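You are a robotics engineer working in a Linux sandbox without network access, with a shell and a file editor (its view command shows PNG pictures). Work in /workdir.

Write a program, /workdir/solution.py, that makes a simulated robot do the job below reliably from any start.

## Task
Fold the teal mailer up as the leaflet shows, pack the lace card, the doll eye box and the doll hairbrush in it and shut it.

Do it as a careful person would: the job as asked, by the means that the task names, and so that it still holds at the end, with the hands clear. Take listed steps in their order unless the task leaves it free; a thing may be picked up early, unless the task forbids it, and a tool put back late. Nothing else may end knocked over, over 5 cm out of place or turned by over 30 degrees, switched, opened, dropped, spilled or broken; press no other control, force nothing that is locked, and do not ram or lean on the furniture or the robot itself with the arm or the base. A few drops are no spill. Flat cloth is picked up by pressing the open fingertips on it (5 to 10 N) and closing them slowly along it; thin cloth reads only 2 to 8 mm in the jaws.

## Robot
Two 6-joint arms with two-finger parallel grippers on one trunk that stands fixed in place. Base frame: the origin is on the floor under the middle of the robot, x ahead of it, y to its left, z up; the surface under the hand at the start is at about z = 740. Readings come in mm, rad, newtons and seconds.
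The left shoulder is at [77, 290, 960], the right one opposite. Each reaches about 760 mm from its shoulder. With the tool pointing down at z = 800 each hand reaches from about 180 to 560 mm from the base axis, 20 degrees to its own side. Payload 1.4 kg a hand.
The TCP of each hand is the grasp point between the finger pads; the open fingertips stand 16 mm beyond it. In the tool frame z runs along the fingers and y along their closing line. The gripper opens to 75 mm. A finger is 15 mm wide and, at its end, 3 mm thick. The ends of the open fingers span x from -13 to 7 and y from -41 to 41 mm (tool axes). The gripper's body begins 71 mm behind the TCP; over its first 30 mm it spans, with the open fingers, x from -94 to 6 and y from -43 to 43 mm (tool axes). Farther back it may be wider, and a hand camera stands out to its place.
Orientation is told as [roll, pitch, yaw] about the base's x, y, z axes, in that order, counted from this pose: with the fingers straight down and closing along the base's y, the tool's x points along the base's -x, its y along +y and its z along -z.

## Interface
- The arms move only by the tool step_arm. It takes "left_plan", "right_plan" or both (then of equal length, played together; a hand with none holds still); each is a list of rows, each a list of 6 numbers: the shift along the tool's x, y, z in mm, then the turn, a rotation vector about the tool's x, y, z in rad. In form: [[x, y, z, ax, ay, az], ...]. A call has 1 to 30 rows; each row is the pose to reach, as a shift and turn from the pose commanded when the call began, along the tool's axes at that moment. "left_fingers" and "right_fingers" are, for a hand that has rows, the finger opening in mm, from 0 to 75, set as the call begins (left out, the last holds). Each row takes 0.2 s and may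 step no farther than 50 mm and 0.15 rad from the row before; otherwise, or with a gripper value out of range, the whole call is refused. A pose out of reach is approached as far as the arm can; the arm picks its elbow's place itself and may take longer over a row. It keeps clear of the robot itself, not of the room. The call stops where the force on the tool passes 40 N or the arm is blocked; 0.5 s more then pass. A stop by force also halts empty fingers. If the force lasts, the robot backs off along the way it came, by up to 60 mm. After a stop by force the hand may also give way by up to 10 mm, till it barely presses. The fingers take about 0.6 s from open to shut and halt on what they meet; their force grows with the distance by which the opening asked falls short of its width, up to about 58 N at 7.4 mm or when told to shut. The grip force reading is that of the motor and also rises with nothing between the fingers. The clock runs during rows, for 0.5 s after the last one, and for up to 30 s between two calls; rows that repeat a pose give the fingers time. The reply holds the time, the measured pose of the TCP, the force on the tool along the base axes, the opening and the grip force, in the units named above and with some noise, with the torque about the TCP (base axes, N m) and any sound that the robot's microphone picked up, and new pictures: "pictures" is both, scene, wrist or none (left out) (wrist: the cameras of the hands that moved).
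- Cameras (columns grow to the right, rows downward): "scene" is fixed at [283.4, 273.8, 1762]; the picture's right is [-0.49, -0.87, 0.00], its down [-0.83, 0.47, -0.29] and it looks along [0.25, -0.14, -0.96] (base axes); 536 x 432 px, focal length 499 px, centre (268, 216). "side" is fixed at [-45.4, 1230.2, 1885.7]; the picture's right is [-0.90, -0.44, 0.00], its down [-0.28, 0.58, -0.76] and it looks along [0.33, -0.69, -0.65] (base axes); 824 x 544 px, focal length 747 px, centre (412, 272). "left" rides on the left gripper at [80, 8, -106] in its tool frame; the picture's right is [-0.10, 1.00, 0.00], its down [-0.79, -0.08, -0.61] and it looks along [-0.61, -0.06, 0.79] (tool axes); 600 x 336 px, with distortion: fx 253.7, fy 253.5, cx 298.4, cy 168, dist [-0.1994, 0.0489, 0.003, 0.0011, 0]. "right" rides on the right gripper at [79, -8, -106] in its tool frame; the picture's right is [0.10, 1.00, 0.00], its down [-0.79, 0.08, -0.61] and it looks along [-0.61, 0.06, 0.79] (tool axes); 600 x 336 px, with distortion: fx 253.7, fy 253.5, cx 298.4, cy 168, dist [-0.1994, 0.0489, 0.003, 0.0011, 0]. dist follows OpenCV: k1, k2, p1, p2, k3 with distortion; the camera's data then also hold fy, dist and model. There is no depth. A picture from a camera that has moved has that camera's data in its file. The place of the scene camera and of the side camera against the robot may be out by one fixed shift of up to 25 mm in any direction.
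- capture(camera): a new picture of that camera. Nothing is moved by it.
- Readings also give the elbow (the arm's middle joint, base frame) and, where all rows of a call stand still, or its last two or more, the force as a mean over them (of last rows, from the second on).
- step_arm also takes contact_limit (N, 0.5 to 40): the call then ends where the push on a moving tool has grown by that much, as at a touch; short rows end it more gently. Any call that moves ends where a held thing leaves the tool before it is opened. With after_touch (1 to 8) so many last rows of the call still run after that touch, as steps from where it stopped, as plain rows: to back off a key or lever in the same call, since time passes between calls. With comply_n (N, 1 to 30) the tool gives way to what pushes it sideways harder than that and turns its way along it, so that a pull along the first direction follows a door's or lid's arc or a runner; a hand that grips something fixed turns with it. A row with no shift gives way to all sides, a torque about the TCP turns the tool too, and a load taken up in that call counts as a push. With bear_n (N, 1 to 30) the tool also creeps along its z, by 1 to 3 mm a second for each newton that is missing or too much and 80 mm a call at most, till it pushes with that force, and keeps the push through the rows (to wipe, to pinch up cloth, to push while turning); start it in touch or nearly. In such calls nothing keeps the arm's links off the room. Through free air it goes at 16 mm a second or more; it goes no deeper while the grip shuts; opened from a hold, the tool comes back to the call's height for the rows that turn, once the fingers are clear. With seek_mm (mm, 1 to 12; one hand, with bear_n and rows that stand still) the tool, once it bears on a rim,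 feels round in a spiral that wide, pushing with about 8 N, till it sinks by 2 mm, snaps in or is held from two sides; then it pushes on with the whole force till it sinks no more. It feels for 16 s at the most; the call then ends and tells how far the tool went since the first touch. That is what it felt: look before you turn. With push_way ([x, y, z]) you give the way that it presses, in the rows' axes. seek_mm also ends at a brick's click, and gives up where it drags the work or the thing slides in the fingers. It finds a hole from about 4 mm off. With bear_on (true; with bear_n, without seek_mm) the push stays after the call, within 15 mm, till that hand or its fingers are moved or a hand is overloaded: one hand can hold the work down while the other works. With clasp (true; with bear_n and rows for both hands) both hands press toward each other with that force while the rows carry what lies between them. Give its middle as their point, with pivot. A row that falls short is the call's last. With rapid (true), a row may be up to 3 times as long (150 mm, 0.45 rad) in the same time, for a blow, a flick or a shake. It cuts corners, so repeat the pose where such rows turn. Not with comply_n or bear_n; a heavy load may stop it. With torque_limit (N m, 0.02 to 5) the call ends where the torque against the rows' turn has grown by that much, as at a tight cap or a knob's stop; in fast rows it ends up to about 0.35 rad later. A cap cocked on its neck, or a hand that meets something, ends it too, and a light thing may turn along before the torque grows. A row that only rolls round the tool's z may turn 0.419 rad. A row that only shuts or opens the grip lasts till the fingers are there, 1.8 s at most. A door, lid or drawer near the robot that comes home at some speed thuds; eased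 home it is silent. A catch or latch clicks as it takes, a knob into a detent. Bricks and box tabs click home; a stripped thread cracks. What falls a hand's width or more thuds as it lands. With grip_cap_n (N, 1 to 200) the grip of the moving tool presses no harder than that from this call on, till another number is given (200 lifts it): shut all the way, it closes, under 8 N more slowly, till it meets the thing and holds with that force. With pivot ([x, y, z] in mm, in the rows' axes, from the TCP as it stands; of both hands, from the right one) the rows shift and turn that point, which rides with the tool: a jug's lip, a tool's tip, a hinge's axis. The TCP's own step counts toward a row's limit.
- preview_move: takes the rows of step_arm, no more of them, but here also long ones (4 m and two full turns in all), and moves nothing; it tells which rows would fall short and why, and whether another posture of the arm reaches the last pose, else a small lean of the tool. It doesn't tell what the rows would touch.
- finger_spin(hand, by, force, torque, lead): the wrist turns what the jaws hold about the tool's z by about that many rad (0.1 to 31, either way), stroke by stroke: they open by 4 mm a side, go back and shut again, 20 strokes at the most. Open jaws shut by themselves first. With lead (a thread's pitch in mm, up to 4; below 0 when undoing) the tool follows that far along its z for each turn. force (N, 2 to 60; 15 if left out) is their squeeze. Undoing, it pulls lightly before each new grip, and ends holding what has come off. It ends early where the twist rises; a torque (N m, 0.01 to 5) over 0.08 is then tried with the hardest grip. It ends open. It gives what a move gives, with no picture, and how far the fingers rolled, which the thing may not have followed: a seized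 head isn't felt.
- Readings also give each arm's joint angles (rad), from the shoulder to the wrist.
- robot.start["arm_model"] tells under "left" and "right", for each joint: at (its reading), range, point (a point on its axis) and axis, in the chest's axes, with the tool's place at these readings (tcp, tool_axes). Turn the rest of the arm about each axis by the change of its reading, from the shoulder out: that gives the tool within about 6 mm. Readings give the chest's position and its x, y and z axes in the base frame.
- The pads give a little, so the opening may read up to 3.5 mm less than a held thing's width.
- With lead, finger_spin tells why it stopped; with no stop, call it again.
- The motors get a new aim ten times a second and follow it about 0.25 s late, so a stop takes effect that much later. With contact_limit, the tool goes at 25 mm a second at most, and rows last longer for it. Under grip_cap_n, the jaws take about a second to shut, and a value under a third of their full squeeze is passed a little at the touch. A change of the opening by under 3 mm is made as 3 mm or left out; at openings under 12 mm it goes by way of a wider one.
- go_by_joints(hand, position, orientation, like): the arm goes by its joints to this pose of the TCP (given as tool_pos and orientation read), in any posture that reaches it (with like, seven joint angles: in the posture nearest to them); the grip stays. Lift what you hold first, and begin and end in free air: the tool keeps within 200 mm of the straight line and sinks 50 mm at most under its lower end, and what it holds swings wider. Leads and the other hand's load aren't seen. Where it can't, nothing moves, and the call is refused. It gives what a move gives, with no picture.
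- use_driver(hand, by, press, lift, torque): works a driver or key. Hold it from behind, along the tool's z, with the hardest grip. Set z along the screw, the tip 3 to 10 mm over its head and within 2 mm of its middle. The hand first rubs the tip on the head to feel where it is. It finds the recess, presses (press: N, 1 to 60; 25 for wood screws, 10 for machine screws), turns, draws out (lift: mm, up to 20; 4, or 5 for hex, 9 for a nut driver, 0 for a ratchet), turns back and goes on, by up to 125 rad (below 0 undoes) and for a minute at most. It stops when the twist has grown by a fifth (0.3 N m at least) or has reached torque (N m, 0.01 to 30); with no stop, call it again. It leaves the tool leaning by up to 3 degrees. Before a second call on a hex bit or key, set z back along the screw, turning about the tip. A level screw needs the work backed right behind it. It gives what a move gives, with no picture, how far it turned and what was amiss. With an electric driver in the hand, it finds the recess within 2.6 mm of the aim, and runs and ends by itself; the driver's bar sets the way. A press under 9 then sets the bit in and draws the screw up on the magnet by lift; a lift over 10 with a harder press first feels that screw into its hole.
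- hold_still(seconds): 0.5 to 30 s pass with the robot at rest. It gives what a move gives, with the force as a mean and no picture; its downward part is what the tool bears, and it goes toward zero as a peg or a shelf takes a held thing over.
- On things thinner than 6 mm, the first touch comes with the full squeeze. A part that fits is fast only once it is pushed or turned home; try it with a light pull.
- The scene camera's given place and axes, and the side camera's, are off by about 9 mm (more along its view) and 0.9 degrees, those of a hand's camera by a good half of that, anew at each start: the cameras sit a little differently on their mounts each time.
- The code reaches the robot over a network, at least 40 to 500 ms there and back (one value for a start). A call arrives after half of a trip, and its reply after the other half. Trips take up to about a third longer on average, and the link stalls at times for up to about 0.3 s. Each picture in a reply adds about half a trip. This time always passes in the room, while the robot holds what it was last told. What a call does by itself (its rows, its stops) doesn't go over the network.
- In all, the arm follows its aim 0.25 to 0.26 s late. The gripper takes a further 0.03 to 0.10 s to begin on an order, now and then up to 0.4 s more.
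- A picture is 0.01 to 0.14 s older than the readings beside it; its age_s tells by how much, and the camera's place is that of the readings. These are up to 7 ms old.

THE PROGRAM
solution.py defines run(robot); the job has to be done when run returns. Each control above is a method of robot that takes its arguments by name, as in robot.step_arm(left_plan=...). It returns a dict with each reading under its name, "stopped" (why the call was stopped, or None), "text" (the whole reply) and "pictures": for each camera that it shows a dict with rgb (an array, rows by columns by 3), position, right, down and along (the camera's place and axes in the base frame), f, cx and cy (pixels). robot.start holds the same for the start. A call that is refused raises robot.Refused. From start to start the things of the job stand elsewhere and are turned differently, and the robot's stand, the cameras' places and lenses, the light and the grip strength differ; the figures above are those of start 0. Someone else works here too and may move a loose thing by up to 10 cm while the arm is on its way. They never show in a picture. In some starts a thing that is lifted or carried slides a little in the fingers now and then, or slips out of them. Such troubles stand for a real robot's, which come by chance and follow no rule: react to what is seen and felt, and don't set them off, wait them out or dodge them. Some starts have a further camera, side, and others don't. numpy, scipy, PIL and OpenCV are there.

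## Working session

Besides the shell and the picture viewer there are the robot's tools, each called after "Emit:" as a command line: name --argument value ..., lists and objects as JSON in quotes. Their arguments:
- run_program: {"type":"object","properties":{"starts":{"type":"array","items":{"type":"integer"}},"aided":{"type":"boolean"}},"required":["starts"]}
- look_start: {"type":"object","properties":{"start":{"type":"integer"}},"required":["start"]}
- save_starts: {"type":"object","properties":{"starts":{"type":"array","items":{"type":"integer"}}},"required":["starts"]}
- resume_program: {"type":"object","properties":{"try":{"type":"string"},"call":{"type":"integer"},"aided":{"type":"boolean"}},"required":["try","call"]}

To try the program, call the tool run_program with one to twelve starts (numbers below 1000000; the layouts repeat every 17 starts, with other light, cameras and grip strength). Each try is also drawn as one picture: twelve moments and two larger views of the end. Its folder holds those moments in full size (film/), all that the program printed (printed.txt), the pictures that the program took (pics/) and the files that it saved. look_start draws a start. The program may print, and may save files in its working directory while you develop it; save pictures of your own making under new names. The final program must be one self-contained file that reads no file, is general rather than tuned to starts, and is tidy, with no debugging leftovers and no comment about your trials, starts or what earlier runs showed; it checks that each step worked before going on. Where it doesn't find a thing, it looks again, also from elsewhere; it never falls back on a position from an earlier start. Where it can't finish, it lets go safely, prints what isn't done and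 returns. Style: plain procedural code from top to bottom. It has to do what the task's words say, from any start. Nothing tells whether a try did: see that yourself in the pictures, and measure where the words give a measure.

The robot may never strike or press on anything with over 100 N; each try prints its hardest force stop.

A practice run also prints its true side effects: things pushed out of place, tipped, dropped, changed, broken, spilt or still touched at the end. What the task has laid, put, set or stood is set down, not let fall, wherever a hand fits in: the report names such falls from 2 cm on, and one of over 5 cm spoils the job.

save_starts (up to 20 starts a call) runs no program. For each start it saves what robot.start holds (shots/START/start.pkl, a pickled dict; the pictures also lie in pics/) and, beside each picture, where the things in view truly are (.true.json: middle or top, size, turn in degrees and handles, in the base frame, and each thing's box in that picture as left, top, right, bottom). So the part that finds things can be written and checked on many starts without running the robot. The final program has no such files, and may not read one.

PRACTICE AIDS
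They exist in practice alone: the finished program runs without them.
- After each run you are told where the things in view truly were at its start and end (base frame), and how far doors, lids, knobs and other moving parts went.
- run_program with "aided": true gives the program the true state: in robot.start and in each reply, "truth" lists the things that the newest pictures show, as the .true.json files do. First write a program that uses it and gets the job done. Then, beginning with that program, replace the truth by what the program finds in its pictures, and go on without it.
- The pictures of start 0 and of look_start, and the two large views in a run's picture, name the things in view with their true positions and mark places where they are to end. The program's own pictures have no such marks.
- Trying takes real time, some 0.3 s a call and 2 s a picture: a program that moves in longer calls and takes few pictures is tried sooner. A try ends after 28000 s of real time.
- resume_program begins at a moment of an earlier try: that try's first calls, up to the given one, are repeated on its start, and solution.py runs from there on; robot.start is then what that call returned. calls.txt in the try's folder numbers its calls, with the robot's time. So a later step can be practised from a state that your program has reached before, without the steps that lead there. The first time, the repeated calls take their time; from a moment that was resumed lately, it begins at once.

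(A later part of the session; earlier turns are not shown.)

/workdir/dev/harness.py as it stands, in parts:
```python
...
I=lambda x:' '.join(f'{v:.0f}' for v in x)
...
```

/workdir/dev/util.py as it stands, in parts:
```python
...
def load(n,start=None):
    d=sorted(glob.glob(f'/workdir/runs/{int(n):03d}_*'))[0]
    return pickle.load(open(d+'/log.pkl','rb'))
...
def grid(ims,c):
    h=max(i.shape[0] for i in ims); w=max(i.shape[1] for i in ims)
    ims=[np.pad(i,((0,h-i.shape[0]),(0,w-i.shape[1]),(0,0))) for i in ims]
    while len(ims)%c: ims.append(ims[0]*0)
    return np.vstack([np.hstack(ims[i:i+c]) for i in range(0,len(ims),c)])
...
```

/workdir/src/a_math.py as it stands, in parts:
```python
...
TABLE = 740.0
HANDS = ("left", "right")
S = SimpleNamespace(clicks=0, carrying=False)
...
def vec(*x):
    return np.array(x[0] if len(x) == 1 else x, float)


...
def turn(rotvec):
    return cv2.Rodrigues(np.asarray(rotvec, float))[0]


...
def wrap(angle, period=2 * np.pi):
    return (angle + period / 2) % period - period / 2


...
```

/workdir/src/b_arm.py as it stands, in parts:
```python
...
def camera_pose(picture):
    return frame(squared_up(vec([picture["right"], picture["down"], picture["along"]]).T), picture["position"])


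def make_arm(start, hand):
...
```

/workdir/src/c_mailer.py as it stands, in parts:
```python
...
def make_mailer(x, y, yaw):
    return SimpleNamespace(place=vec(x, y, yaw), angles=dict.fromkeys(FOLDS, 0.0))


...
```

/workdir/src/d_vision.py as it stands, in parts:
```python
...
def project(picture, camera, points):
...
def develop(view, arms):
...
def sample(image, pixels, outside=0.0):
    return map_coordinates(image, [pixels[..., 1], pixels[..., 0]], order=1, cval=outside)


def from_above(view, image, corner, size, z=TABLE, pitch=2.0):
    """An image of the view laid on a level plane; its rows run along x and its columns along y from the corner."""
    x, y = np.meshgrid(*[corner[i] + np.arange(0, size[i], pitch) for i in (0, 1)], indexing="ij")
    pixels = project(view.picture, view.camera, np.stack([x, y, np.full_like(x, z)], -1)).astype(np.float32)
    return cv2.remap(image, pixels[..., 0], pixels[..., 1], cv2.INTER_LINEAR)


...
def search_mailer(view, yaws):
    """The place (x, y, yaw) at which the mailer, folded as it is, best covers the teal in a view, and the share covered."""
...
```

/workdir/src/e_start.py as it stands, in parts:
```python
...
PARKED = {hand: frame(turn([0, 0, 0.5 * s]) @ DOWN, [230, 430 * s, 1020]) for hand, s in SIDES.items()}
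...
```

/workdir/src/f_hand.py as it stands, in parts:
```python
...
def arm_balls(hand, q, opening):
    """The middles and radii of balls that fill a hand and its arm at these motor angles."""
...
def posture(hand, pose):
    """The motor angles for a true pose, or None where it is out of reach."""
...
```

```bash
cd /workdir; cat dev/off.py dev/dry.py dev/scan.py dev/show.py dev/lg.py dev/e15.py dev/e11.py; ls runs | tail -5; ls runs/059_start14/pics | tail -25
```

```text
# offline access to the program's code
import sys; sys.path.insert(0,'/workdir/dev')
from util import load,wr,grid,proj,rect
import pickle,glob,copy,time
for _f in sorted(glob.glob('/workdir/src/*.py')): exec(compile(open(_f).read(),_f,'exec'))
np.set_printoptions(precision=1, suppress=True, linewidth=200)
def nominal():
    d=pickle.load(open('/workdir/shots/0/start.pkl','rb'))
    S.stand=np.zeros(6); S.arms={h:make_arm(d,h) for h in HANDS}; S.obstacles=[]; S.reply=d
    for h in HANDS: S.arms[h].q=posture(h,PARKED[h]); S.arms[h].goal=PARKED[h]
def check(hand,pose,opening,angles=None,label='',skip=(),mate=None):
    """prints reach margin and clearances of a pose"""
    if angles: S.mailer.angles.update(angles)
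    arm=S.arms[hand]; q=posture(hand,pose)
    if q is None: print(label,'UNREACHABLE',pose[:3,3],pose[:3,2]*10); return None
    arm.q=q; arm.opening=opening; m,r=arm_balls(hand,q,opening); n=len(HAND_BALLS); body=np.r_[~FINGERTIP,np.ones(len(r)-n,bool)]
    g=panel_gaps(vec(list(panel_poses(S.mailer).values())),m[body],r[body]).min(1); names=list(PANELS)
    o=[i for i in np.argsort(g) if names[i] not in skip][:2]
    mm,mr=arm_balls(other(hand),S.arms[other(hand)].q,S.arms[other(hand)].opening)
    mg=np.minimum(q-arm.limits[:,0],arm.limits[:,1]-q)
    print(label,'q',np.degrees(q).round().astype(int),'lim %d'%np.degrees(mg.min()),'table %d'%(m[body,2]-r[body]-TABLE).min(),'plat %d'%box_gaps(PLATFORM,m[:-3],r[:-3]).min(),'mate %d'%(cdist(m,mm)-r[:,None]-mr).min(),' '.join('%s %d'%(names[i],g[i]) for i in o),'ymin %d'%(m[:n+3,1]-r[:n+3]).min() if hand=='right' else '')
    return q
def held(name,angles,point,pointing,side):
    m=SimpleNamespace(place=S.mailer.place,angles={**S.mailer.angles,**angles})
    return panel_poses(m)[name]@frame(attitude(vec(pointing),vec(side)),point)
def stats(hand,pose,opening):
    arm=S.arms[hand]; q=posture(hand,pose)
    if q is None: return None
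    m,r=arm_balls(hand,q,opening); n=len(HAND_BALLS); body=np.r_[HAND_BALLS[:,2]<-35,np.ones(len(r)-n,bool)]
    return np.degrees(np.minimum(q-arm.limits[:,0],arm.limits[:,1]-q).min()),(m[body,2]-r[body]-TABLE).min(),box_gaps(PLATFORM,m[:-3],r[:-3]).min()
def search(LB,spots,idx,n=3,hand='right',heads=range(30,121,15),leans=(25,38,50,57)):
  for u,v in spots:
    res=[]
    for hd in heads:
     for lean in leans:
      for c in range(0,360,30):
        pose=resting(aimed(hd,lean,c),spot(u,v,CARD)); st=stats(hand,pose,0)
        if st is None or st[0]<15 or st[1]<12 or st[2]<35: continue
        m,r=arm_balls(hand,posture(hand,pose),0); keep=np.r_[~FINGERTIP,np.ones(len(r)-len(FINGERTIP),bool)]
        g=min(panel_gaps(P,m[keep],r[keep])[idx].min() for P,_ in LB); g2=min((cdist(m,lm)-r[:,None]-lr).min() for _,(lm,lr) in LB)
        res.append((int(min(g,g2-5)),u,v,hd,lean,c,np.round(st),int(g),int(g2)))
    res.sort(key=lambda r:-r[0]); [print(r) for r in res[:n]]
def shot(hand,pose,op=0): return (vec(list(panel_poses(S.mailer).values())),arm_balls(hand,posture(hand,pose),op))
def gaps(shots,skip={}):
    """shots: list of (angles, {hand:(pose,opening)}); returns dict of worst gaps"""
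    out={}
    def put(k,v): out[k]=min(out.get(k,999),v)
    names=list(PANELS)
    for ang,hands in shots:
        P=vec(list(panel_poses(SimpleNamespace(place=S.mailer.place,angles={**S.mailer.angles,**ang})).values())); B={}
        G={}
        for h,(pose,op,*push) in hands.items():
            arm=S.arms[h]; key=(h,pose.tobytes(),op)
            if key not in CACHE:
                q=posture(h,pose); CACHE[key]=None if q is None else (q,arm_balls(h,q,op))
                if q is not None: arm.q=q
            if CACHE[key] is None: put(h+' reach',-99); continue
            q,(m,r)=CACHE[key]; B[h]=(m,r); n=len(HAND_BALLS); aim=q
            if push:
                M,ax,pt=forward(arm,q); aim=q+np.cross(ax,apply(M,TIP)-pt)@push[0]/1000/STIFFNESS
                ma,ra=arm_balls(h,aim,op); put(h+' plat aim',box_gaps(PLATFORM,ma[:-3],ra[:-3]).min()-20); put(h+' lim aim',np.degrees(np.minimum(aim-arm.limits[:,0],arm.limits[:,1]-aim).min())+5)
            G[h]=guarded_balls(h,aim)
            put(h+' lim',np.degrees(np.minimum(q-arm.limits[:,0],arm.limits[:,1]-q).min()))
            body=np.r_[HAND_BALLS[:,2]<-35,np.ones(len(r)-n,bool)]
            put(h+' table',(m[body,2]-r[body]-TABLE).min()); put(h+' plat',box_gaps(PLATFORM,m[:-3],r[:-3]).min()-20)
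            for k,b in OBST.items(): put(h+' '+k,box_gaps(b,m,r).min()-8)
            g=panel_gaps(P,m,r)
            for i,nm in enumerate(names): put(h+':'+nm,(g[i][body].min()+5 if nm in skip.get(h,()) else g[i].min()))
        if len(B)==2: put('guard',balls_gap(G['left'],G['right'])+5); put('mate',(cdist(B['left'][0],B['right'][0])-B['left'][1][:,None]-B['right'][1]).min())
    return out
CACHE={}; OBST={}
def worst(g,n=5): return ' '.join('%s %d;'%(k,v) for k,v in sorted(g.items(),key=lambda kv:kv[1])[:n])
def climb(f,x,step,n=300,seed=0,lo=None,hi=None):
    rnd=np.random.default_rng(seed); x=vec(x); step=vec(step)
    def sc(x):
        v=vec(list(f(x).values())); return -4*np.log(np.exp(-np.clip(v,-99,200)/4).sum())
    b=sc(x)
    for i in range(n):
        y=x+step*rnd.normal(size=len(x))*(rnd.random(len(x))<.4)*(1-.7*i/n)
        if lo is not None: y=np.clip(y,lo,hi)
        s=sc(y)
        if s>b: x,b=y,s
    CACHE.clear(); return x,b

def dev_view(v):
    v=copy.copy(v); return develop(v,[arm_balls(h,v.qs[h],v.openings[h]) for h in HANDS])
def tname(k): return k.replace(' wall top',' top').replace(' wall','').replace('lid wing','wing').replace('tuck flap','tuck')
def overlay(v,cam=None,mailer=None,s=2,reach=1.5):
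    cam=v.camera if cam is None else cam; mailer=mailer or S.mailer
    im=(255*(v.picture['rgb']/255)**.8*(.7+.3*v.free[...,None])).astype(np.uint8); im=cv2.resize(im,None,fx=s,fy=s,interpolation=cv2.INTER_CUBIC)
    for nm,P in panel_poses(mailer).items():
        o=PANELS[nm].outline; Q=np.vstack([np.linspace(a,b,8) for a,b in zip(o,np.roll(o,-1,0))]); Q=apply(P,np.c_[Q,np.full(len(Q),CARD/2)])
        if (unit(Q-cam[:3,3])@cam[:3,2]).min()>.4: cv2.polylines(im,[np.round((project(v.picture,cam,Q)+.5)*s-.5).astype(np.int32)],True,(255,0,255),1)
    r=find_rims(v,cam,mailer,reach)
    for p,t in zip(r.seen,r.trust): cv2.circle(im,np.round((p+.5)*s-.5).astype(int).tolist(),1,(255,255,0) if t==1 else (255,0,0),-1)
    return im[::-1,::-1] if v.name in HANDS else im
# dry run: arms follow perfectly; records gaps per stage
exec(open('/workdir/dev/off.py').read())
REC=[]; STAGE=['']; TRUTH={'lid':{'now':90}}
def rep(*a,**k): pass
def sync(*a,**k): pass
def note(*a,**k): pass
_aims=aims_along
def aims_along(hand,path,pushes):
    A=_aims(hand,path,pushes); arm=S.arms[hand]; q=arm.q
    for p,a in zip(path,A):
        q=motor_angles(hand,p,q)[0]; REC.append((STAGE[0],hand,q,a,arm.opening,S.arms[other(hand)].aim.copy()))
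    arm.next=q; return A
def send(aims,fingers=None,**o):
    for h,a in aims.items():
        arm=S.arms[h]
        if fingers and fingers.get(h) is not None: arm.opening=fingers[h]
        arm.q=arm.next if getattr(arm,'next',None) is not None else a[-1]; arm.next=None; arm.aim=a[-1]; arm.way=np.zeros(6)
        S.reply[h+'_grip_width']=max(arm.opening,9)
    S.reply['stopped']=None
    return S.reply
def settle(*a,**k): pass
def travel(hand,pose,fingers=None):
    arm=S.arms[hand]; q=posture(hand,pose)
    if q is None: raise Trouble(f'{hand} cannot reach {pose[:3,3].round()}')
    arm.q=arm.aim=q; arm.goal=pose; arm.push=np.zeros(3); arm.extra=np.zeros(3); arm.way=np.zeros(6)
    if fingers is not None: arm.opening=fingers
    REC.append((STAGE[0],hand,q,q,arm.opening,S.arms[other(hand)].aim.copy())); return S.reply
def judge(boxes={}):
    out={}
    for st,h,q,a,op,mate in REC:
        o=out.setdefault(st,{}); put=lambda k,v:o.__setitem__(k,min(o.get(k,999),v)); arm=S.arms[h]
        m,r=arm_balls(h,a,op); put('plat',box_gaps(PLATFORM,m[:-3],r[:-3]).min()-20)
        put('lim'+h[0],np.degrees(np.minimum(q-arm.limits[:,0],arm.limits[:,1]-q).min()))
        put('guard',balls_gap(guarded_balls(h,a),guarded_balls(other(h),mate))+5)
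        m,r=arm_balls(h,q,op)
        for k,b in boxes.items(): put(k,box_gaps(b,m,r).min())
    REC.clear(); return out
exec(open('/workdir/dev/dry.py').read())
def A(**k): S.mailer.angles.update({n.replace('_',' '):v for n,v in k.items()})
NB={'board':((-174,-38,0),(174,33,27),0),'head':((-80,-142,87),(-80,-142,87),73),'stand':((-205,-190,0),(-20,-95,70),0),'leaf':((178,-360,0),(330,70,130),0),'leaf2':((212,-360,0),(330,70,280),0),'leaf1':((272,232,0),(400,663,280),0)}
def boxes_for(*os): return {k+str(i or ''):(vec(lo)+(*o,740),vec(hi)+(*o,740),r) for i,o in enumerate(os) for k,(lo,hi,r) in NB.items()}
BOXES=boxes_for((425,-210),(475,-210))
C=dict(right_inner=20,left_inner=24,front=17,left_wing=27); W=dict(C,back=80); F=dict(W,front=80); E1=dict(F,right_front_ear=88,right_back_ear=88); E2=dict(E1,left_front_ear=88,left_back_ear=88)
L1=dict(E2,front=87,back=87,left_outer=90,left_top=90,left_inner=90); L2=dict(L1,right_outer=90,right_top=90,right_inner=90); LW=dict(L2,left_wing=90); RW=dict(LW,right_wing=90)
def score(f,state,pl,boxes=BOXES):
    for h in HANDS: S.arms[h].q=S.arms[h].aim=Q0[h]; S.arms[h].next=None
    S.mailer=make_mailer(pl[0],pl[1],np.radians(pl[2])); A(**state); REC.clear()
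    for h in HANDS: travel(h,PARKED[h],75)
    try: stand_by(*HANDS); REC.clear(); f()
    except Trouble as e: REC.clear(); return {'reach'+('l' if 'left' in str(e) else 'r'):-99}
    return {k:v-(8 if k in boxes else 0) for k,v in judge(boxes)[''].items()}
def scan(name,f,state,xs=(365,380,395,410),ys=(60,80,100,120,140,170,200),yaw=0):
    print(name,'y:',ys)
    for x in xs:
        row=[]
        for y in ys:
            g=score(f,state,(x,y,yaw)); k=min(g,key=g.get); row.append('%3d %-6s'%(g[k],k[:6]))
        print('  ',x,'|'.join(row))
nominal(); Q0={h:S.arms[h].q.copy() for h in HANDS}
def ears(s): hold_floor(other(s)); fold_ear(s,'front'); fold_ear(s,'back'); lift_off(other(s))
def left(): hold_floor('right'); raise_side('left'); lift_off('right'); pull_walls_up('right'); latch_side('left'); release_ears('right')
def right(): hold_floor('left'); raise_side('right'); latch_side('right'); lift_off('left',90)
def lw(): hold_side('right'); fold_wing('left'); stand_by('left'); leave_side('right')
def rw(): hold_side('left'); fold_wing('right')
def tuck(): hold_side('left'); bend_tuck()
def shut(): hold_side('left'); pinch_tuck(); leave_side('left'); stand_by('left'); shut_lid()
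import sys; sys.path.insert(0,'/workdir/dev')
from util import *
if __name__=='__main__':
    # show.py run cols scale crop(x0,y0,x1,y1|-) n | lo-hi[:cam] ...
    V=load(sys.argv[1])['views']; cols=int(sys.argv[2]); sc=float(sys.argv[3]); crop=sys.argv[4]; ims=[]
    for a in sys.argv[5:]:
        r=a.split(':'); lo,hi=map(int,(r[0].split('-')*2)[:2])
        for v in V:
            if lo<=v.n<=hi and (len(r)<2 or v.name in r[1]):
                im=v.picture['rgb']
                if v.name in('left','right'): im=im[::-1,::-1]
                if crop!='-': x0,y0,x1,y1=map(int,crop.split(',')); im=im[y0:y1,x0:x1]
                im=cv2.resize(im,None,fx=sc,fy=sc,interpolation=cv2.INTER_CUBIC if sc>1 else cv2.INTER_AREA); im=(255*(im/255)**.8).astype(np.uint8)
                cv2.putText(im,f'{v.n} {v.name}',(3,14),0,.5,(255,255,0),1); ims.append(im)
    wr('a',grid(ims,cols))
# lg.py run hand lo hi : tip (mailer frame at end), goal error, force
exec(open('/workdir/dev/off.py').read())
L=load(sys.argv[1]); h=sys.argv[2]; lo,hi=int(sys.argv[3]),int(sys.argv[4])
for e in L['log']:
    if lo<=e['n']<=hi and e['name']!='capture':
        t=apply(e['true'][h],TIP); g=apply(e['goal'][h],TIP); r=e['r']
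        print(e['n'],'%.0fs'%r['time_s'],'tip',t-[0,0,740],'err',t-g,'rot %.1f'%np.degrees(np.linalg.norm(rotvec_of(e['true'][h][:3,:3].T@e['goal'][h][:3,:3]))),'F',r[h+'_contact_force'],'w',r[h+'_grip_width'],'aim-q',((e['aim'][h]-e['q'][h])*1000).round().astype(int),r['stopped'] or '')
        if len(sys.argv)>5: print(r['text'][:int(sys.argv[5])])
def main(robot):
    restore(robot,46,'raised')
    print(latch_side('right')); lift_off('left',90); stand_by('left','right'); sync('sides'); checkpoint('sides')
def main(robot):
    restore(robot,32,'front')
    hold_floor('left'); rep('left','holder')
    fold_ear('right','front'); fold_ear('right','back'); lift_off('left'); stand_by('right','left'); sync('right ears'); checkpoint('rears')
    hold_floor('right'); rep('right','holder')
    fold_ear('left','front'); fold_ear('left','back'); lift_off('right'); stand_by('left','right'); sync('left ears'); checkpoint('ears')
054_start5
055_start5
056_start5
058_start14
059_start14
091_right.png
095_right.json
095_right.png
098_scene.json
098_scene.png
099_side.json
099_side.png
102_right.json
102_right.png
105_right.json
105_right.png
107_right.json
107_right.png
109_right.json
109_right.png
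112_right.json
112_right.png
114_right.json
114_right.png
116_right.json
116_right.png
119_right.json
119_right.png
121_right.json
121_right.png
```

View /workdir/start0/pics/000_scene.png

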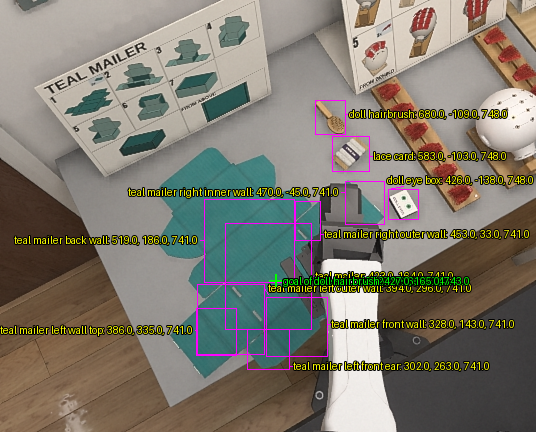

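```bash
cd /workdir; cat dev/util.py; ls shots/0 shots/0/pics; python3 - <<'E'
import json,glob,numpy as np
for s in range(17):
    T={}
    for f in glob.glob(f'shots/{s}/**/*.true.json',recursive=True):
        d=json.load(open(f)); d=d if isinstance(d,list) else d.get('things',d)
        for t in d: T[t['name']]=t
    if s==0: print(T.keys()); print(T['lace card']); print(T['doll hairbrush']); print(T['doll eye box'])
    row=f"{s:2d} "
    for k in ('teal mailer','lace card','doll eye box','doll hairbrush'):
        t=T.get(k)
        if t: 
            c=t['centre']; r=np.hypot(c[0]-60,c[1]+300); hd=np.degrees(np.arctan2(c[1]+300,c[0]-60))
            row+=f"| {k[-7:]} {c[0]:.0f},{c[1]:.0f} y{t['yaw']:.0f} "+(f"r{r:.0f} rel{(t['yaw']-hd+90)%180-90:.0f}" if k!='teal mailer' else '')
    print(row, 'side' if glob.glob(f'shots/{s}/**/*side.png',recursive=True) else '')
E
```

```text
import sys; sys.path.insert(0,'/workdir/dev')
from kin import *
import glob
def load(n,start=None):
    d=sorted(glob.glob(f'/workdir/runs/{int(n):03d}_*'))[0]
    return pickle.load(open(d+'/log.pkl','rb'))
def proj(p,C,X):
    Y=(np.asarray(X,float)-C[:3,3])@C[:3,:3]; z=np.maximum(Y[...,2],1e-3); x=Y[...,0]/z; y=Y[...,1]/z
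    if 'dist' in p:
        k1,k2,p1,p2,k3=p['dist']; r=x*x+y*y; f=1+r*(k1+r*(k2+r*k3))
        x,y=x*f+2*p1*x*y+p2*(r+2*x*x),y*f+p1*(r+2*y*y)+2*p2*x*y
    return np.stack([p['f']*x+p['cx'],p.get('fy',p['f'])*y+p['cy']],-1)
def rect(p,C,B,ur=(-160,350),vr=(-270,270),s=2,z=0):
    u,v=np.meshgrid(np.arange(ur[1],ur[0],-1/s),np.arange(vr[1],vr[0],-1/s),indexing='ij')
    X=np.stack([u,v,u*0+z],-1)@B[:3,:3].T+B[:3,3]
    m=proj(p,C,X).astype(np.float32)
    return cv2.remap(p['rgb'],m[...,0],m[...,1],cv2.INTER_CUBIC)
def wr(n,im): cv2.imwrite('/workdir/tmp/'+n+'.png',np.ascontiguousarray(im[...,::-1]))
def grid(ims,c):
    h=max(i.shape[0] for i in ims); w=max(i.shape[1] for i in ims)
    ims=[np.pad(i,((0,h-i.shape[0]),(0,w-i.shape[1]),(0,0))) for i in ims]
    while len(ims)%c: ims.append(ims[0]*0)
    return np.vstack([np.hstack(ims[i:i+c]) for i in range(0,len(ims),c)])
def crops(run,ns,cols=2,side=(280,200,560,400),scene=(220,100,500,300),size=(560,400),g=.7):
    ims=[]
    for v in load(run)['views']:
        if v.n in ns:
            im=v.picture['rgb']
            if v.name in('left','right'): im=im[::-1,::-1][:,65:535]
            else: x0,y0,x1,y1=side if v.name=='side' else scene; im=im[y0:y1,x0:x1]
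            im=cv2.resize(im,size,interpolation=cv2.INTER_CUBIC); im=(255*(im/255)**g).astype(np.uint8); cv2.putText(im,f'{v.n} {v.name}',(3,14),0,.5,(255,255,0),1); ims.append(im)
    wr('a',grid(ims,cols))
shots/0:
pics
start.pkl

shots/0/pics:
000_left.json
000_left.png
000_left.true.json
000_right.json
000_right.png
000_right.true.json
000_scene.json
000_scene.png
000_scene.true.json
000_side.json
000_side.png
000_side.true.json
dict_keys(['teal mailer', 'lace card', 'teal mailer inside', 'doll eye box', 'doll hairbrush', 'teal mailer front wall', 'teal mailer right front ear', 'teal mailer left front ear', 'teal mailer right outer wall', 'pinned hair strip', 'teal mailer right wall top', 'teal mailer left outer wall', 'teal mailer back wall', 'teal mailer right inner wall', 'teal mailer left wall top'])
{'name': 'lace card', 'centre': [583.0, -103.0, 748.0], 'size': [76.0, 44.0, 16.0], 'yaw': 105.0, 'tilt': 0, 'foot_top_z': [740.0, 756.0]}
{'name': 'doll hairbrush', 'centre': [680.0, -109.0, 748.0], 'size': [94.0, 34.0, 16.0], 'yaw': -172.0, 'tilt': 0, 'foot_top_z': [740.0, 756.0]}
{'name': 'doll eye box', 'centre': [426.0, -138.0, 748.0], 'size': [52.0, 40.0, 16.0], 'yaw': 176.0, 'tilt': 0, 'foot_top_z': [740.0, 756.0], 'box': [124, 135, 160, 168]}
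 0 |  mailer 423,164 y-78 | ce card 583,-103 y105 r559 rel84| eye box 426,-138 y176 r400 rel-28| irbrush 680,-109 y-172 r649 rel-9 side
 1 |  mailer 345,260 y-66 | ce card 525,-63 y119 r522 rel-88| eye box 437,-122 y161 r417 rel-44| irbrush 600,-67 y96 r588 rel73 side
 2 |  mailer 395,256 y-108 | ce card 441,-95 y-62 r433 rel90| eye box 340,-52 y-15 r374 rel-57| irbrush 452,-4 y-174 r491 rel-31 side
 3 |  mailer 411,272 y-114 | ce card 502,-104 y-152 r484 rel4| eye box 338,-16 y75 r397 rel29| irbrush 656,-59 y-79 r643 rel79 side
 4 |  mailer 348,66 y-96 | ce card 428,-190 y67 r384 rel50| eye box 310,-267 y141 r252 rel-47| irbrush 561,-211 y-106 r509 rel64 side
 5 |  mailer 386,19 y-92 | ce card 515,-240 y31 r459 rel23| eye box 673,-175 y-64 r626 rel-76| irbrush 595,-211 y-94 r542 rel77 side
 6 |  mailer 356,173 y-100 | ce card 530,-49 y79 r533 rel51| eye box 437,-75 y-10 r439 rel-41| irbrush 514,-159 y29 r475 rel12 side
 7 |  mailer 402,214 y-94 | ce card 416,-129 y164 r395 rel-42| eye box 659,10 y60 r674 rel33| irbrush 569,-65 y-63 r561 rel-88 side
 8 |  mailer 358,182 y-101 | ce card 587,-33 y124 r591 rel-83| eye box 625,-129 y-101 r590 rel62| irbrush 439,-142 y34 r411 rel11 side
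 9 |  mailer 433,156 y-84 | ce card 368,-194 y-175 r326 rel-14| eye box 521,-173 y-14 r478 rel-29| irbrush 681,-121 y-73 r646 rel-89 side
10 |  mailer 412,214 y-69 | ce card 327,-19 y-27 r388 rel-73| eye box 539,-99 y94 r519 rel71| irbrush 607,-44 y-100 r604 rel55 side
11 |  mailer 431,143 y-113 | ce card 478,-139 y-8 r448 rel-29| eye box 678,-121 y117 r643 rel-79| irbrush 604,-234 y-163 r548 rel10 side
12 |  mailer 407,8 y-77 | ce card 377,-324 y111 r318 rel-65| eye box 564,-299 y157 r504 rel-23| irbrush 640,-166 y-87 r595 rel80 side
13 |  mailer 378,228 y-120 | ce card 400,-86 y-155 r402 rel-7| eye box 277,-79 y139 r310 rel-87| irbrush 546,-107 y-177 r523 rel-19 side
14 |  mailer 334,241 y-64 | ce card 502,-90 y-128 r489 rel27| eye box 297,-42 y153 r350 rel-74| irbrush 609,21 y-164 r636 rel-14 side
15 |  mailer 361,55 y-68 | ce card 251,-179 y-71 r226 rel77| eye box 597,-77 y-12 r581 rel-35| irbrush 566,-165 y-91 r524 rel74 side
16 |  mailer 369,112 y-122 | ce card 321,-270 y26 r263 rel19| eye box 355,-187 y-105 r316 rel54| irbrush 542,-216 y-110 r489 rel60 side
```

```bash
cd /workdir; python3 dev/show.py 59 3 0.8 - 80-130:right,scene; python3 - <<'E'
import sys; sys.path.insert(0,'/workdir/dev')
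from util import *
print([(v.n,v.name) for v in load(59)['views']])
E
```

```text
[(5, 'scene'), (8, 'left'), (11, 'left'), (14, 'left'), (17, 'left'), (20, 'left'), (23, 'left'), (26, 'left'), (29, 'left'), (32, 'left'), (35, 'left'), (38, 'left'), (41, 'left'), (45, 'right'), (48, 'right'), (51, 'right'), (54, 'right'), (57, 'right'), (60, 'right'), (63, 'right'), (66, 'right'), (69, 'right'), (72, 'right'), (75, 'right'), (78, 'right'), (80, 'scene'), (81, 'side'), (84, 'right'), (86, 'right'), (88, 'right'), (90, 'right'), (92, 'right'), (94, 'right'), (96, 'right'), (98, 'right'), (100, 'right')]
```

View /workdir/tmp/a.png

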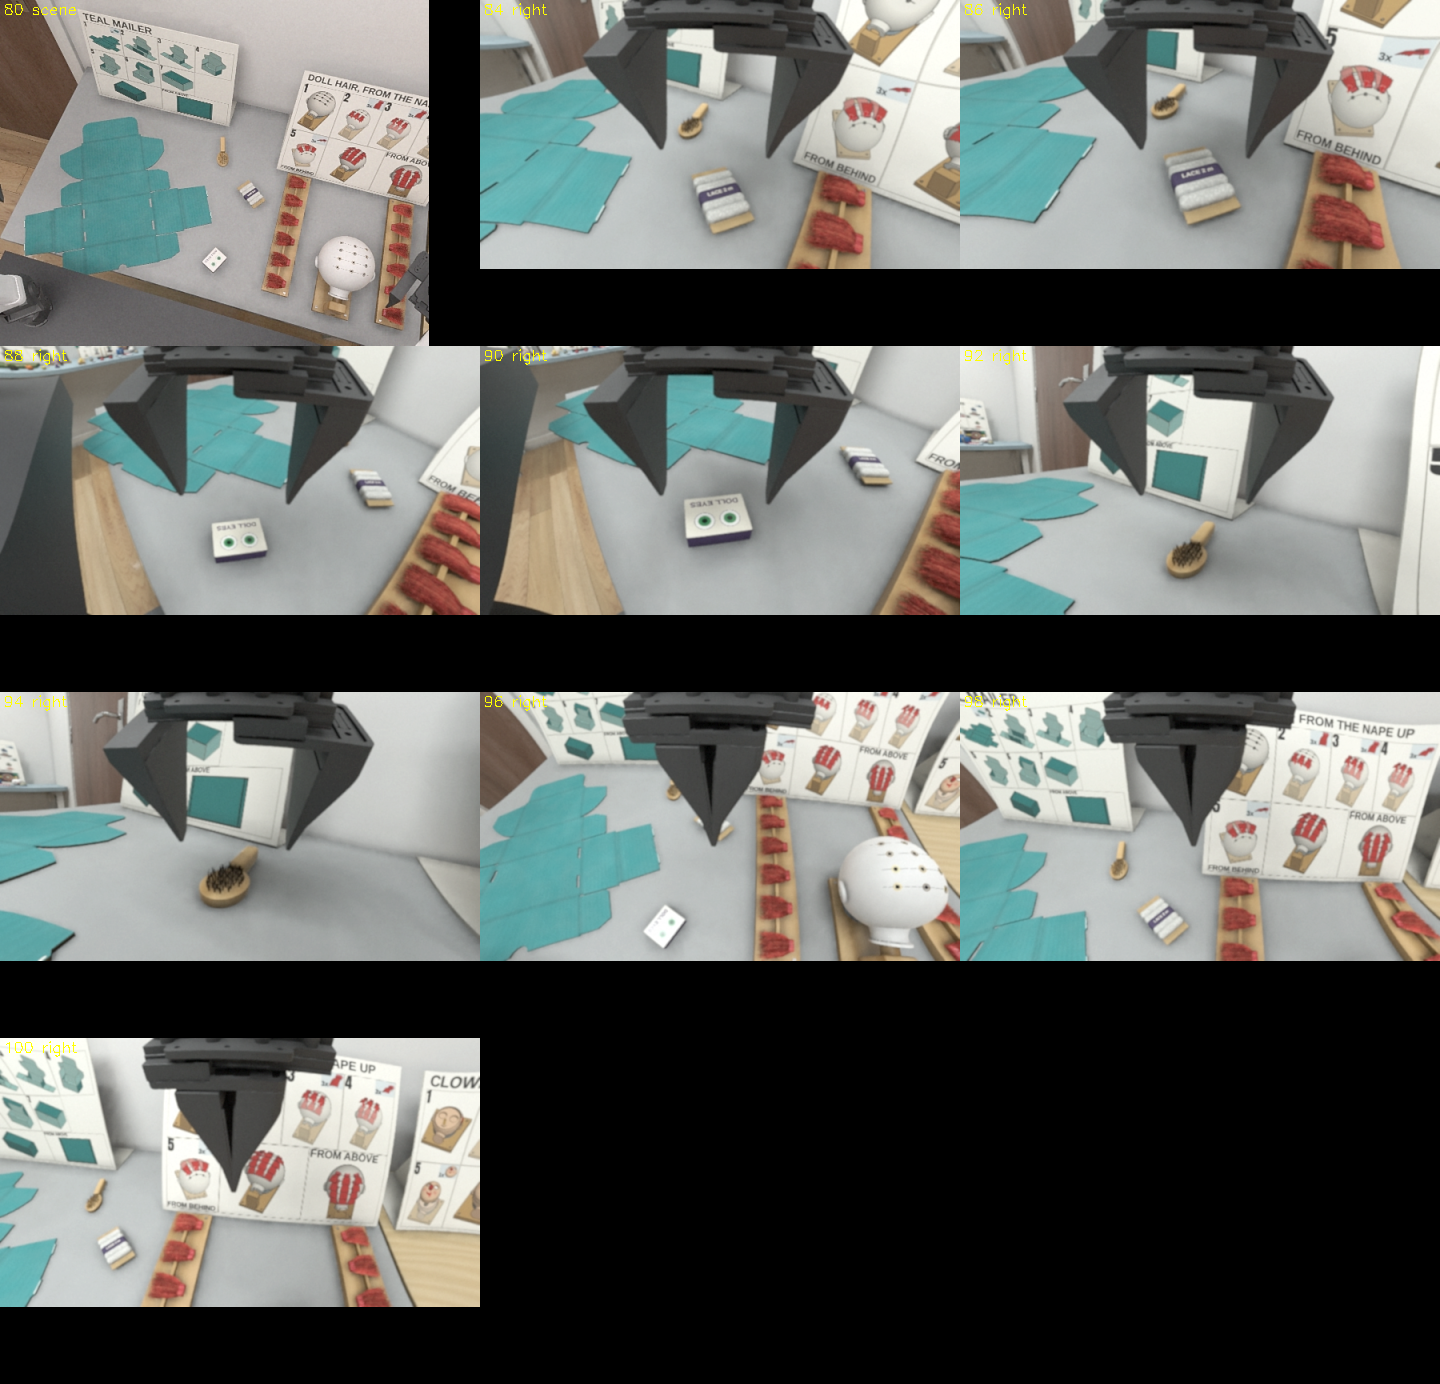

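```bash
cd /workdir; cat > src/d_vision3.py <<'E'
# ---------------------------------------------------------------- finding the things and the furniture

def oblong(first, last, half):
    return vec([(first, -half), (last, -half), (last, half), (first, half)])


def oval(middle, long, short):
    angles = np.linspace(0, 2 * np.pi, 16, endpoint=False)
    return np.c_[middle + long * np.cos(angles), short * np.sin(angles)]


# Each thing's parts: outline, bottom, top, and the colours of top and sides relative to the table's.
TAN, WHITE, PURPLE, BROWN = vec(1.25, 1, 0.68), vec(1.3, 1.3, 1.27), vec(0.38, 0.3, 0.52), vec(0.6, 0.46, 0.32)
LOOKS = {"lace card": [(oblong(-38, 38, 20), 6, 8, TAN, 0.7 * TAN), (oblong(-28, 28, 21.5), 0, 14, WHITE, 0.75 * WHITE),
                       (oblong(-6.5, 6.5, 22), 0, 16, PURPLE, PURPLE)],
         "doll eye box": [(oblong(-26, 26, 20), 0, 16, vec(1.4, 1.38, 1.3), 0.8 * PURPLE), (oval(0, 18, 9), 16, 16, 0.9 * WHITE, WHITE)],
         "doll hairbrush": [(oblong(-47, 0, 6.5), 0, 12, TAN, 0.75 * TAN), (oval(22, 25, 17), 0, 8, TAN, 0.75 * TAN),
                            (oval(22, 18, 11), 8, 14, BROWN, BROWN)]}
THING_MIDDLE = TABLE + 8


def contrast(ratios):
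    """Colours relative to the table's, as logarithms in which hue counts for more than brightness."""
    logs = np.log(ratios)
    level = logs.mean(-1, keepdims=True)
    return np.clip(level, -0.7, 0.3) + 2.5 * (logs - level)


def contrast_map(view, corner, size, pitch):
    """The contrast to the table on the plane through the things' middles; 0 where that is hidden, teal or furniture."""
    rgb, clear = [from_above(view, image, corner, size, THING_MIDDLE, pitch)
                  for image in (view.picture["rgb"] + np.float32(4), view.free * (view.tint < 0.22))]
    x, y = np.meshgrid(*[corner[i] + np.arange(0, size[i], pitch) - S.station[i] for i in (0, 1)], indexing="ij")
    clear = (clear > 0.9) & (x > -222) & (x < 285) & (y > np.where(x > 185, 68, 30))
    if clear.sum() < 50:
        return 0 * rgb
    rough = contrast(np.maximum(rgb, 4) / np.median(rgb[clear], axis=0))
    bare = (clear & (abs(rough).max(2) < 0.2)).astype(np.float32)[..., None]
    table, weight = [cv2.blur(image, (int(90 / pitch),) * 2) for image in (rough * bare, bare)]
    return ((rough - table / (weight[..., None] + 0.05)) * clear[..., None]).astype(np.float32)


def thing_picture(name, yaw, parallax, pitch, blur):
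    """How a thing should look in a contrast map, and the patch of the map by which that is judged."""
    half = int((58 + 9 * abs(parallax).max()) / pitch)
    image = np.zeros((2 * half + 1, 2 * half + 1, 3), np.float32)
    for z in range(0, 17, 2):
        for outline, bottom, top, top_colour, side_colour in LOOKS[name]:
            if bottom <= z <= top:
                cells = (outline @ turn([0, 0, yaw])[:2, :2].T + (z - 8) * parallax) / pitch + half
                colour = contrast(top_colour if z == top else side_colour).tolist()
                cv2.fillPoly(image, [np.round(16 * cells[:, ::-1]).astype(np.int32)], colour, shift=4)
    patch = cv2.dilate(image.any(2).astype(np.float32), cv2.getStructuringElement(cv2.MORPH_ELLIPSE, (1 + 2 * int(7 / pitch),) * 2))
    return cv2.GaussianBlur(image, (0, 0), blur / pitch), patch


def match_thing(view, name, middle, reach, yaws, pitch):
    """How well (up to 1) a thing fits a view within reach of a point, and at which place (x, y, yaw)."""
    sight = vec(*middle[:2], THING_MIDDLE) - view.camera[:3, 3]
    parallax, blur = np.clip(sight[:2] / -sight[2], -3, 3), np.linalg.norm(sight) / view.picture["f"]
    corner = vec(middle[:2]) - reach - 62 - 9 * abs(parallax).max()
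    seen = contrast_map(view, corner, 2 * (middle[:2] - corner), pitch)
    best = -1, None
    for yaw in yaws:
        image, patch = thing_picture(name, yaw, parallax, pitch, blur)
        energy = cv2.matchTemplate((seen ** 2).sum(2), patch, cv2.TM_CCORR) + (image ** 2).sum()
        _, fit, _, (column, row) = cv2.minMaxLoc(2 * cv2.matchTemplate(seen, image, cv2.TM_CCORR) / energy)
        if fit > best[0]:
            best = fit, vec(*(corner + pitch * (vec(row, column) + len(image) // 2)), yaw)
    return best


def locate_thing(view, name, middle, reach):
    yaws = np.radians(np.arange(0, 360 if name == "doll hairbrush" else 180, 15))
    place = match_thing(view, name, middle, reach, yaws, 2.5)[1]
    return match_thing(view, name, place, 8, place[2] + np.radians(np.arange(-12, 13, 2)), 1.0)


# The other work on the table, counted from the middle of the nearer row of red hair strips: boxes with a rounded skin.
FURNITURE = [((-174, -38, 0), (174, 33, 27), 0), ((-80, -142, 87), (-80, -142, 87), 73), ((-205, -190, 0), (-20, -95, 70), 0),
             ((178, -360, 0), (330, 70, 130), 0), ((212, -360, 0), (330, 70, 280), 0), ((272, 232, 0), (400, 663, 280), 0),
             ((-174, -326, 0), (174, -250, 27), 0)]


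def locate_station(view):
    """The middle of the row of red strips that has no other to its left, and how well it was seen."""
    corner, pitch, rgb = vec(100, -700), 3.0, view.picture["rgb"].astype(np.float32)
    red = from_above(view, (rgb[..., 0] > 1.7 * rgb[..., 1] + 5) * view.free, corner, (750, 1000), TABLE + 18, pitch)
    row = np.zeros((141, 121), np.float32)
    for x in np.arange(-140, 141, 56):
        for y, weight in ((0, 1), (288, -1)):
            cv2.ellipse(row, (12 + round(y / pitch), 70 + round(x / pitch)), (8, 5), 0, 0, 360, weight, -1)
    _, fit, _, (column, line) = cv2.minMaxLoc(cv2.matchTemplate(red, cv2.GaussianBlur(row, (0, 0), 2), cv2.TM_CCORR))
    return corner + pitch * vec(line + 70, column + 12), fit / (row > 0).sum()


E
cat > tmp/t1.py <<'E'
exec(open('/workdir/dev/off.py').read())
import json
def shot_view(s,name='scene'):
    d=pickle.load(open(f'/workdir/shots/{s}/start.pkl','rb')); S.stand=np.zeros(6); S.arms={h:make_arm(d,h) for h in HANDS}; S.obstacles=[]; S.reply=d
    v=SimpleNamespace(name=name,picture=d['pictures'][name]); v.camera=camera_pose(v.picture)
    T={}
    for f in glob.glob(f'/workdir/shots/{s}/pics/*.true.json'):
        dd=json.load(open(f)); dd=dd if isinstance(dd,list) else dd.get('things',dd)
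        for t in dd: T[t['name']]=t
    return develop(v,[arm_balls(h,S.arms[h].q,75) for h in HANDS]),T
if __name__=='__main__':
  for s in range(17):
    v,T=shot_view(s); S.mailer=make_mailer(400,150,0); t0=time.time()
    pl,sc=search_mailer(v,np.radians(np.arange(-45,46,3))); S.mailer.place=pl; m=T['teal mailer']
    S.station,fit=locate_station(v); row=f"{s:2d} m {pl[:2]-m['centre'][:2]} {np.degrees(pl[2])-90-m['yaw']:.0f} {sc:.2f} o {S.station} {fit:.2f}"
    for k in LOOKS:
        f,p=locate_thing(v,k,vec(S.station[0]+20,-130),280); t=T[k]
        free=sample(v.free,project(v.picture,v.camera,vec([t['centre']])))[0]
        row+=f" | {f:.2f} {I(p[:2]-t['centre'][:2]) if 0 else (p[:2]-t['centre'][:2]).round().astype(int)} {wrap(np.degrees(p[2])-t['yaw'],360 if 'brush' in k else 180):.0f}"+('' if free>.5 else ' hid')
    print(row,'%.1fs'%(time.time()-t0))
E
python3 tmp/t1.py
```

```text
 0 m [ 7. -4.] 0 0.74 o [ 532. -259.] 0.80 | 0.75 [ 6 -3] -2 | 0.72 [ 5 -2] 0 | 0.89 [ 6 -5] 0 1.1s
 1 m [10. -5.] 0 0.62 o [ 433. -205.] 0.75 | 0.72 [ 7 -2] -3 | 0.74 [ 6 -2] 1 | 0.89 [ 8 -3] -2 1.1s
 2 m [5. 4.] 0 0.59 o [ 478. -205.] 0.81 | 0.77 [2 3] 0 | 0.59 [2 4] 0 | 0.86 [2 2] 0 1.1s
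 3 m [14. -2.] 0 0.71 o [ 484. -205.] 0.77 | 0.76 [9 0] 0 | 0.72 [11  3] 0 | 0.88 [ 9 -3] -2 1.0s
 4 m [ 17. -16.] 0 0.67 o [ 607. -418.] 0.28 | 0.43 [30 15] -84 hid | 0.47 [466 111] 11 hid | 0.89 [ 18 -16] 1 1.1s
 5 m [-11.   6.] -1 0.86 o [ 460. -355.] 0.78 | 0.75 [-14   2] 1 | 0.64 [-15   2] 0 | 0.86 [-13   0] 0 1.1s
 6 m [39. 27.] 1 0.88 o [ 406. -220.] 0.36 | 0.47 [  2 133] 2 hid | 0.49 [ 92 133] 14 hid | 0.59 [-291  239] 69 hid 0.7s
 7 m [8. 6.] 1 0.63 o [ 481. -247.] 0.77 | 0.76 [6 9] -1 | 0.79 [ 6 10] 2 | 0.91 [6 7] -1 1.1s
 8 m [ 42. -17.] -1 0.62 o [ 517. -580.] 0.50 | 0.75 [ 43 -18] 0 | 0.76 [ 42 -19] -2 | 0.78 [ 43 -18] -4 1.1s
 9 m [2. 4.] 0 0.77 o [ 529. -307.] 0.52 | 0.72 [-1  0] 1 | 0.66 [1 2] -1 | 0.90 [ 3 -1] 0 1.1s
10 m [33. 16.] -3 0.78 o [ 496. -193.] 0.67 | 0.77 [25 15] -1 | 0.72 [21 11] -2 | 0.89 [23  8] -1 1.1s
11 m [-16.  -8.] -1 0.66 o [ 502. -613.] 0.45 | 0.78 [-21 -11] -1 | 0.72 [-21 -13] -1 | 0.86 [-21 -12] 0 1.1s
12 m [-7.  2.] -1 1.01 o [ 514. -409.] 0.76 | 0.61 [-10   1] 0 | 0.61 [-1 -1] -82 | 0.86 [-7 -2] -1 1.1s
13 m [-13. -13.] 0 0.56 o [ 412. -223.] 0.78 | 0.75 [-14 -17] 1 | 0.72 [-14 -15] 0 | 0.87 [-13 -17] -1 1.1s
14 m [ 6. 14.] 1 0.58 o [ 430. -187.] 0.78 | 0.77 [ 6 18] -1 | 0.76 [ 5 17] -1 | 0.92 [ 7 18] -1 1.1s
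15 m [4. 5.] -1 0.77 o [ 430. -307.] 0.29 | 0.31 [319 111] 56 hid | 0.71 [5 4] -1 | 0.93 [5 1] -1 0.7s
16 m [-4. 33.] -1 0.71 o [ 532. -604.] 0.30 | 0.52 [-4 36] -1 | 0.46 [ 284 -210] 57 | 0.85 [-5 36] -1 1.1s
```

```bash
cd /workdir; cat > tmp/t2.py <<'E'
__name__='x'; exec(open('/workdir/tmp/t1.py').read())
ims=[]
for s in range(17):
    v,T=shot_view(s); im=v.picture['rgb'].copy()
    for h in HANDS: S.arms[h].q=posture(h,PARKED[h])
    develop(v,[arm_balls(h,S.arms[h].q,75) for h in HANDS])
    im[...,0]=np.where(v.free>0,im[...,0],np.minimum(255,im[...,0].astype(int)+70))
    im=cv2.resize(im,(300,240),interpolation=cv2.INTER_AREA); cv2.putText(im,str(s),(3,16),0,.6,(255,255,0),2); ims.append(im)
    print(s,v.picture['rgb'].shape[:2],v.camera[:3,3].round(),round(v.picture['f']),end='; ')
wr('a',grid(ims,5))
E
python3 tmp/t2.py
```

```text
0 (432, 536) [ 283.  274. 1762.] 499; 1 (432, 536) [ 217.  -75. 1843.] 365; 2 (432, 536) [ 338.  315. 1790.] 483; 3 (432, 536) [ 278.  154. 1827.] 398; 4 (432, 536) [ 333.  218. 1687.] 450; 5 (432, 536) [ 516. -120. 1803.] 453; 6 (432, 536) [  21.  900. 1670.] 594; 7 (432, 536) [ 306.  318. 1770.] 478; 8 (432, 536) [ 215.  229. 2055.] 594; 9 (432, 536) [ 334.  271. 1756.] 432; 10 (432, 536) [ 251. -224. 1790.] 554; 11 (432, 536) [ 346.  116. 1719.] 435; 12 (432, 536) [ 700.  156. 1708.] 358; 13 (432, 536) [ 215.  291. 1767.] 514; 14 (432, 536) [  78.  -90. 1794.] 506; 15 (432, 536) [ 261.  362. 1703.] 431; 16 (432, 536) [ 106.  354. 2037.] 594; 
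```

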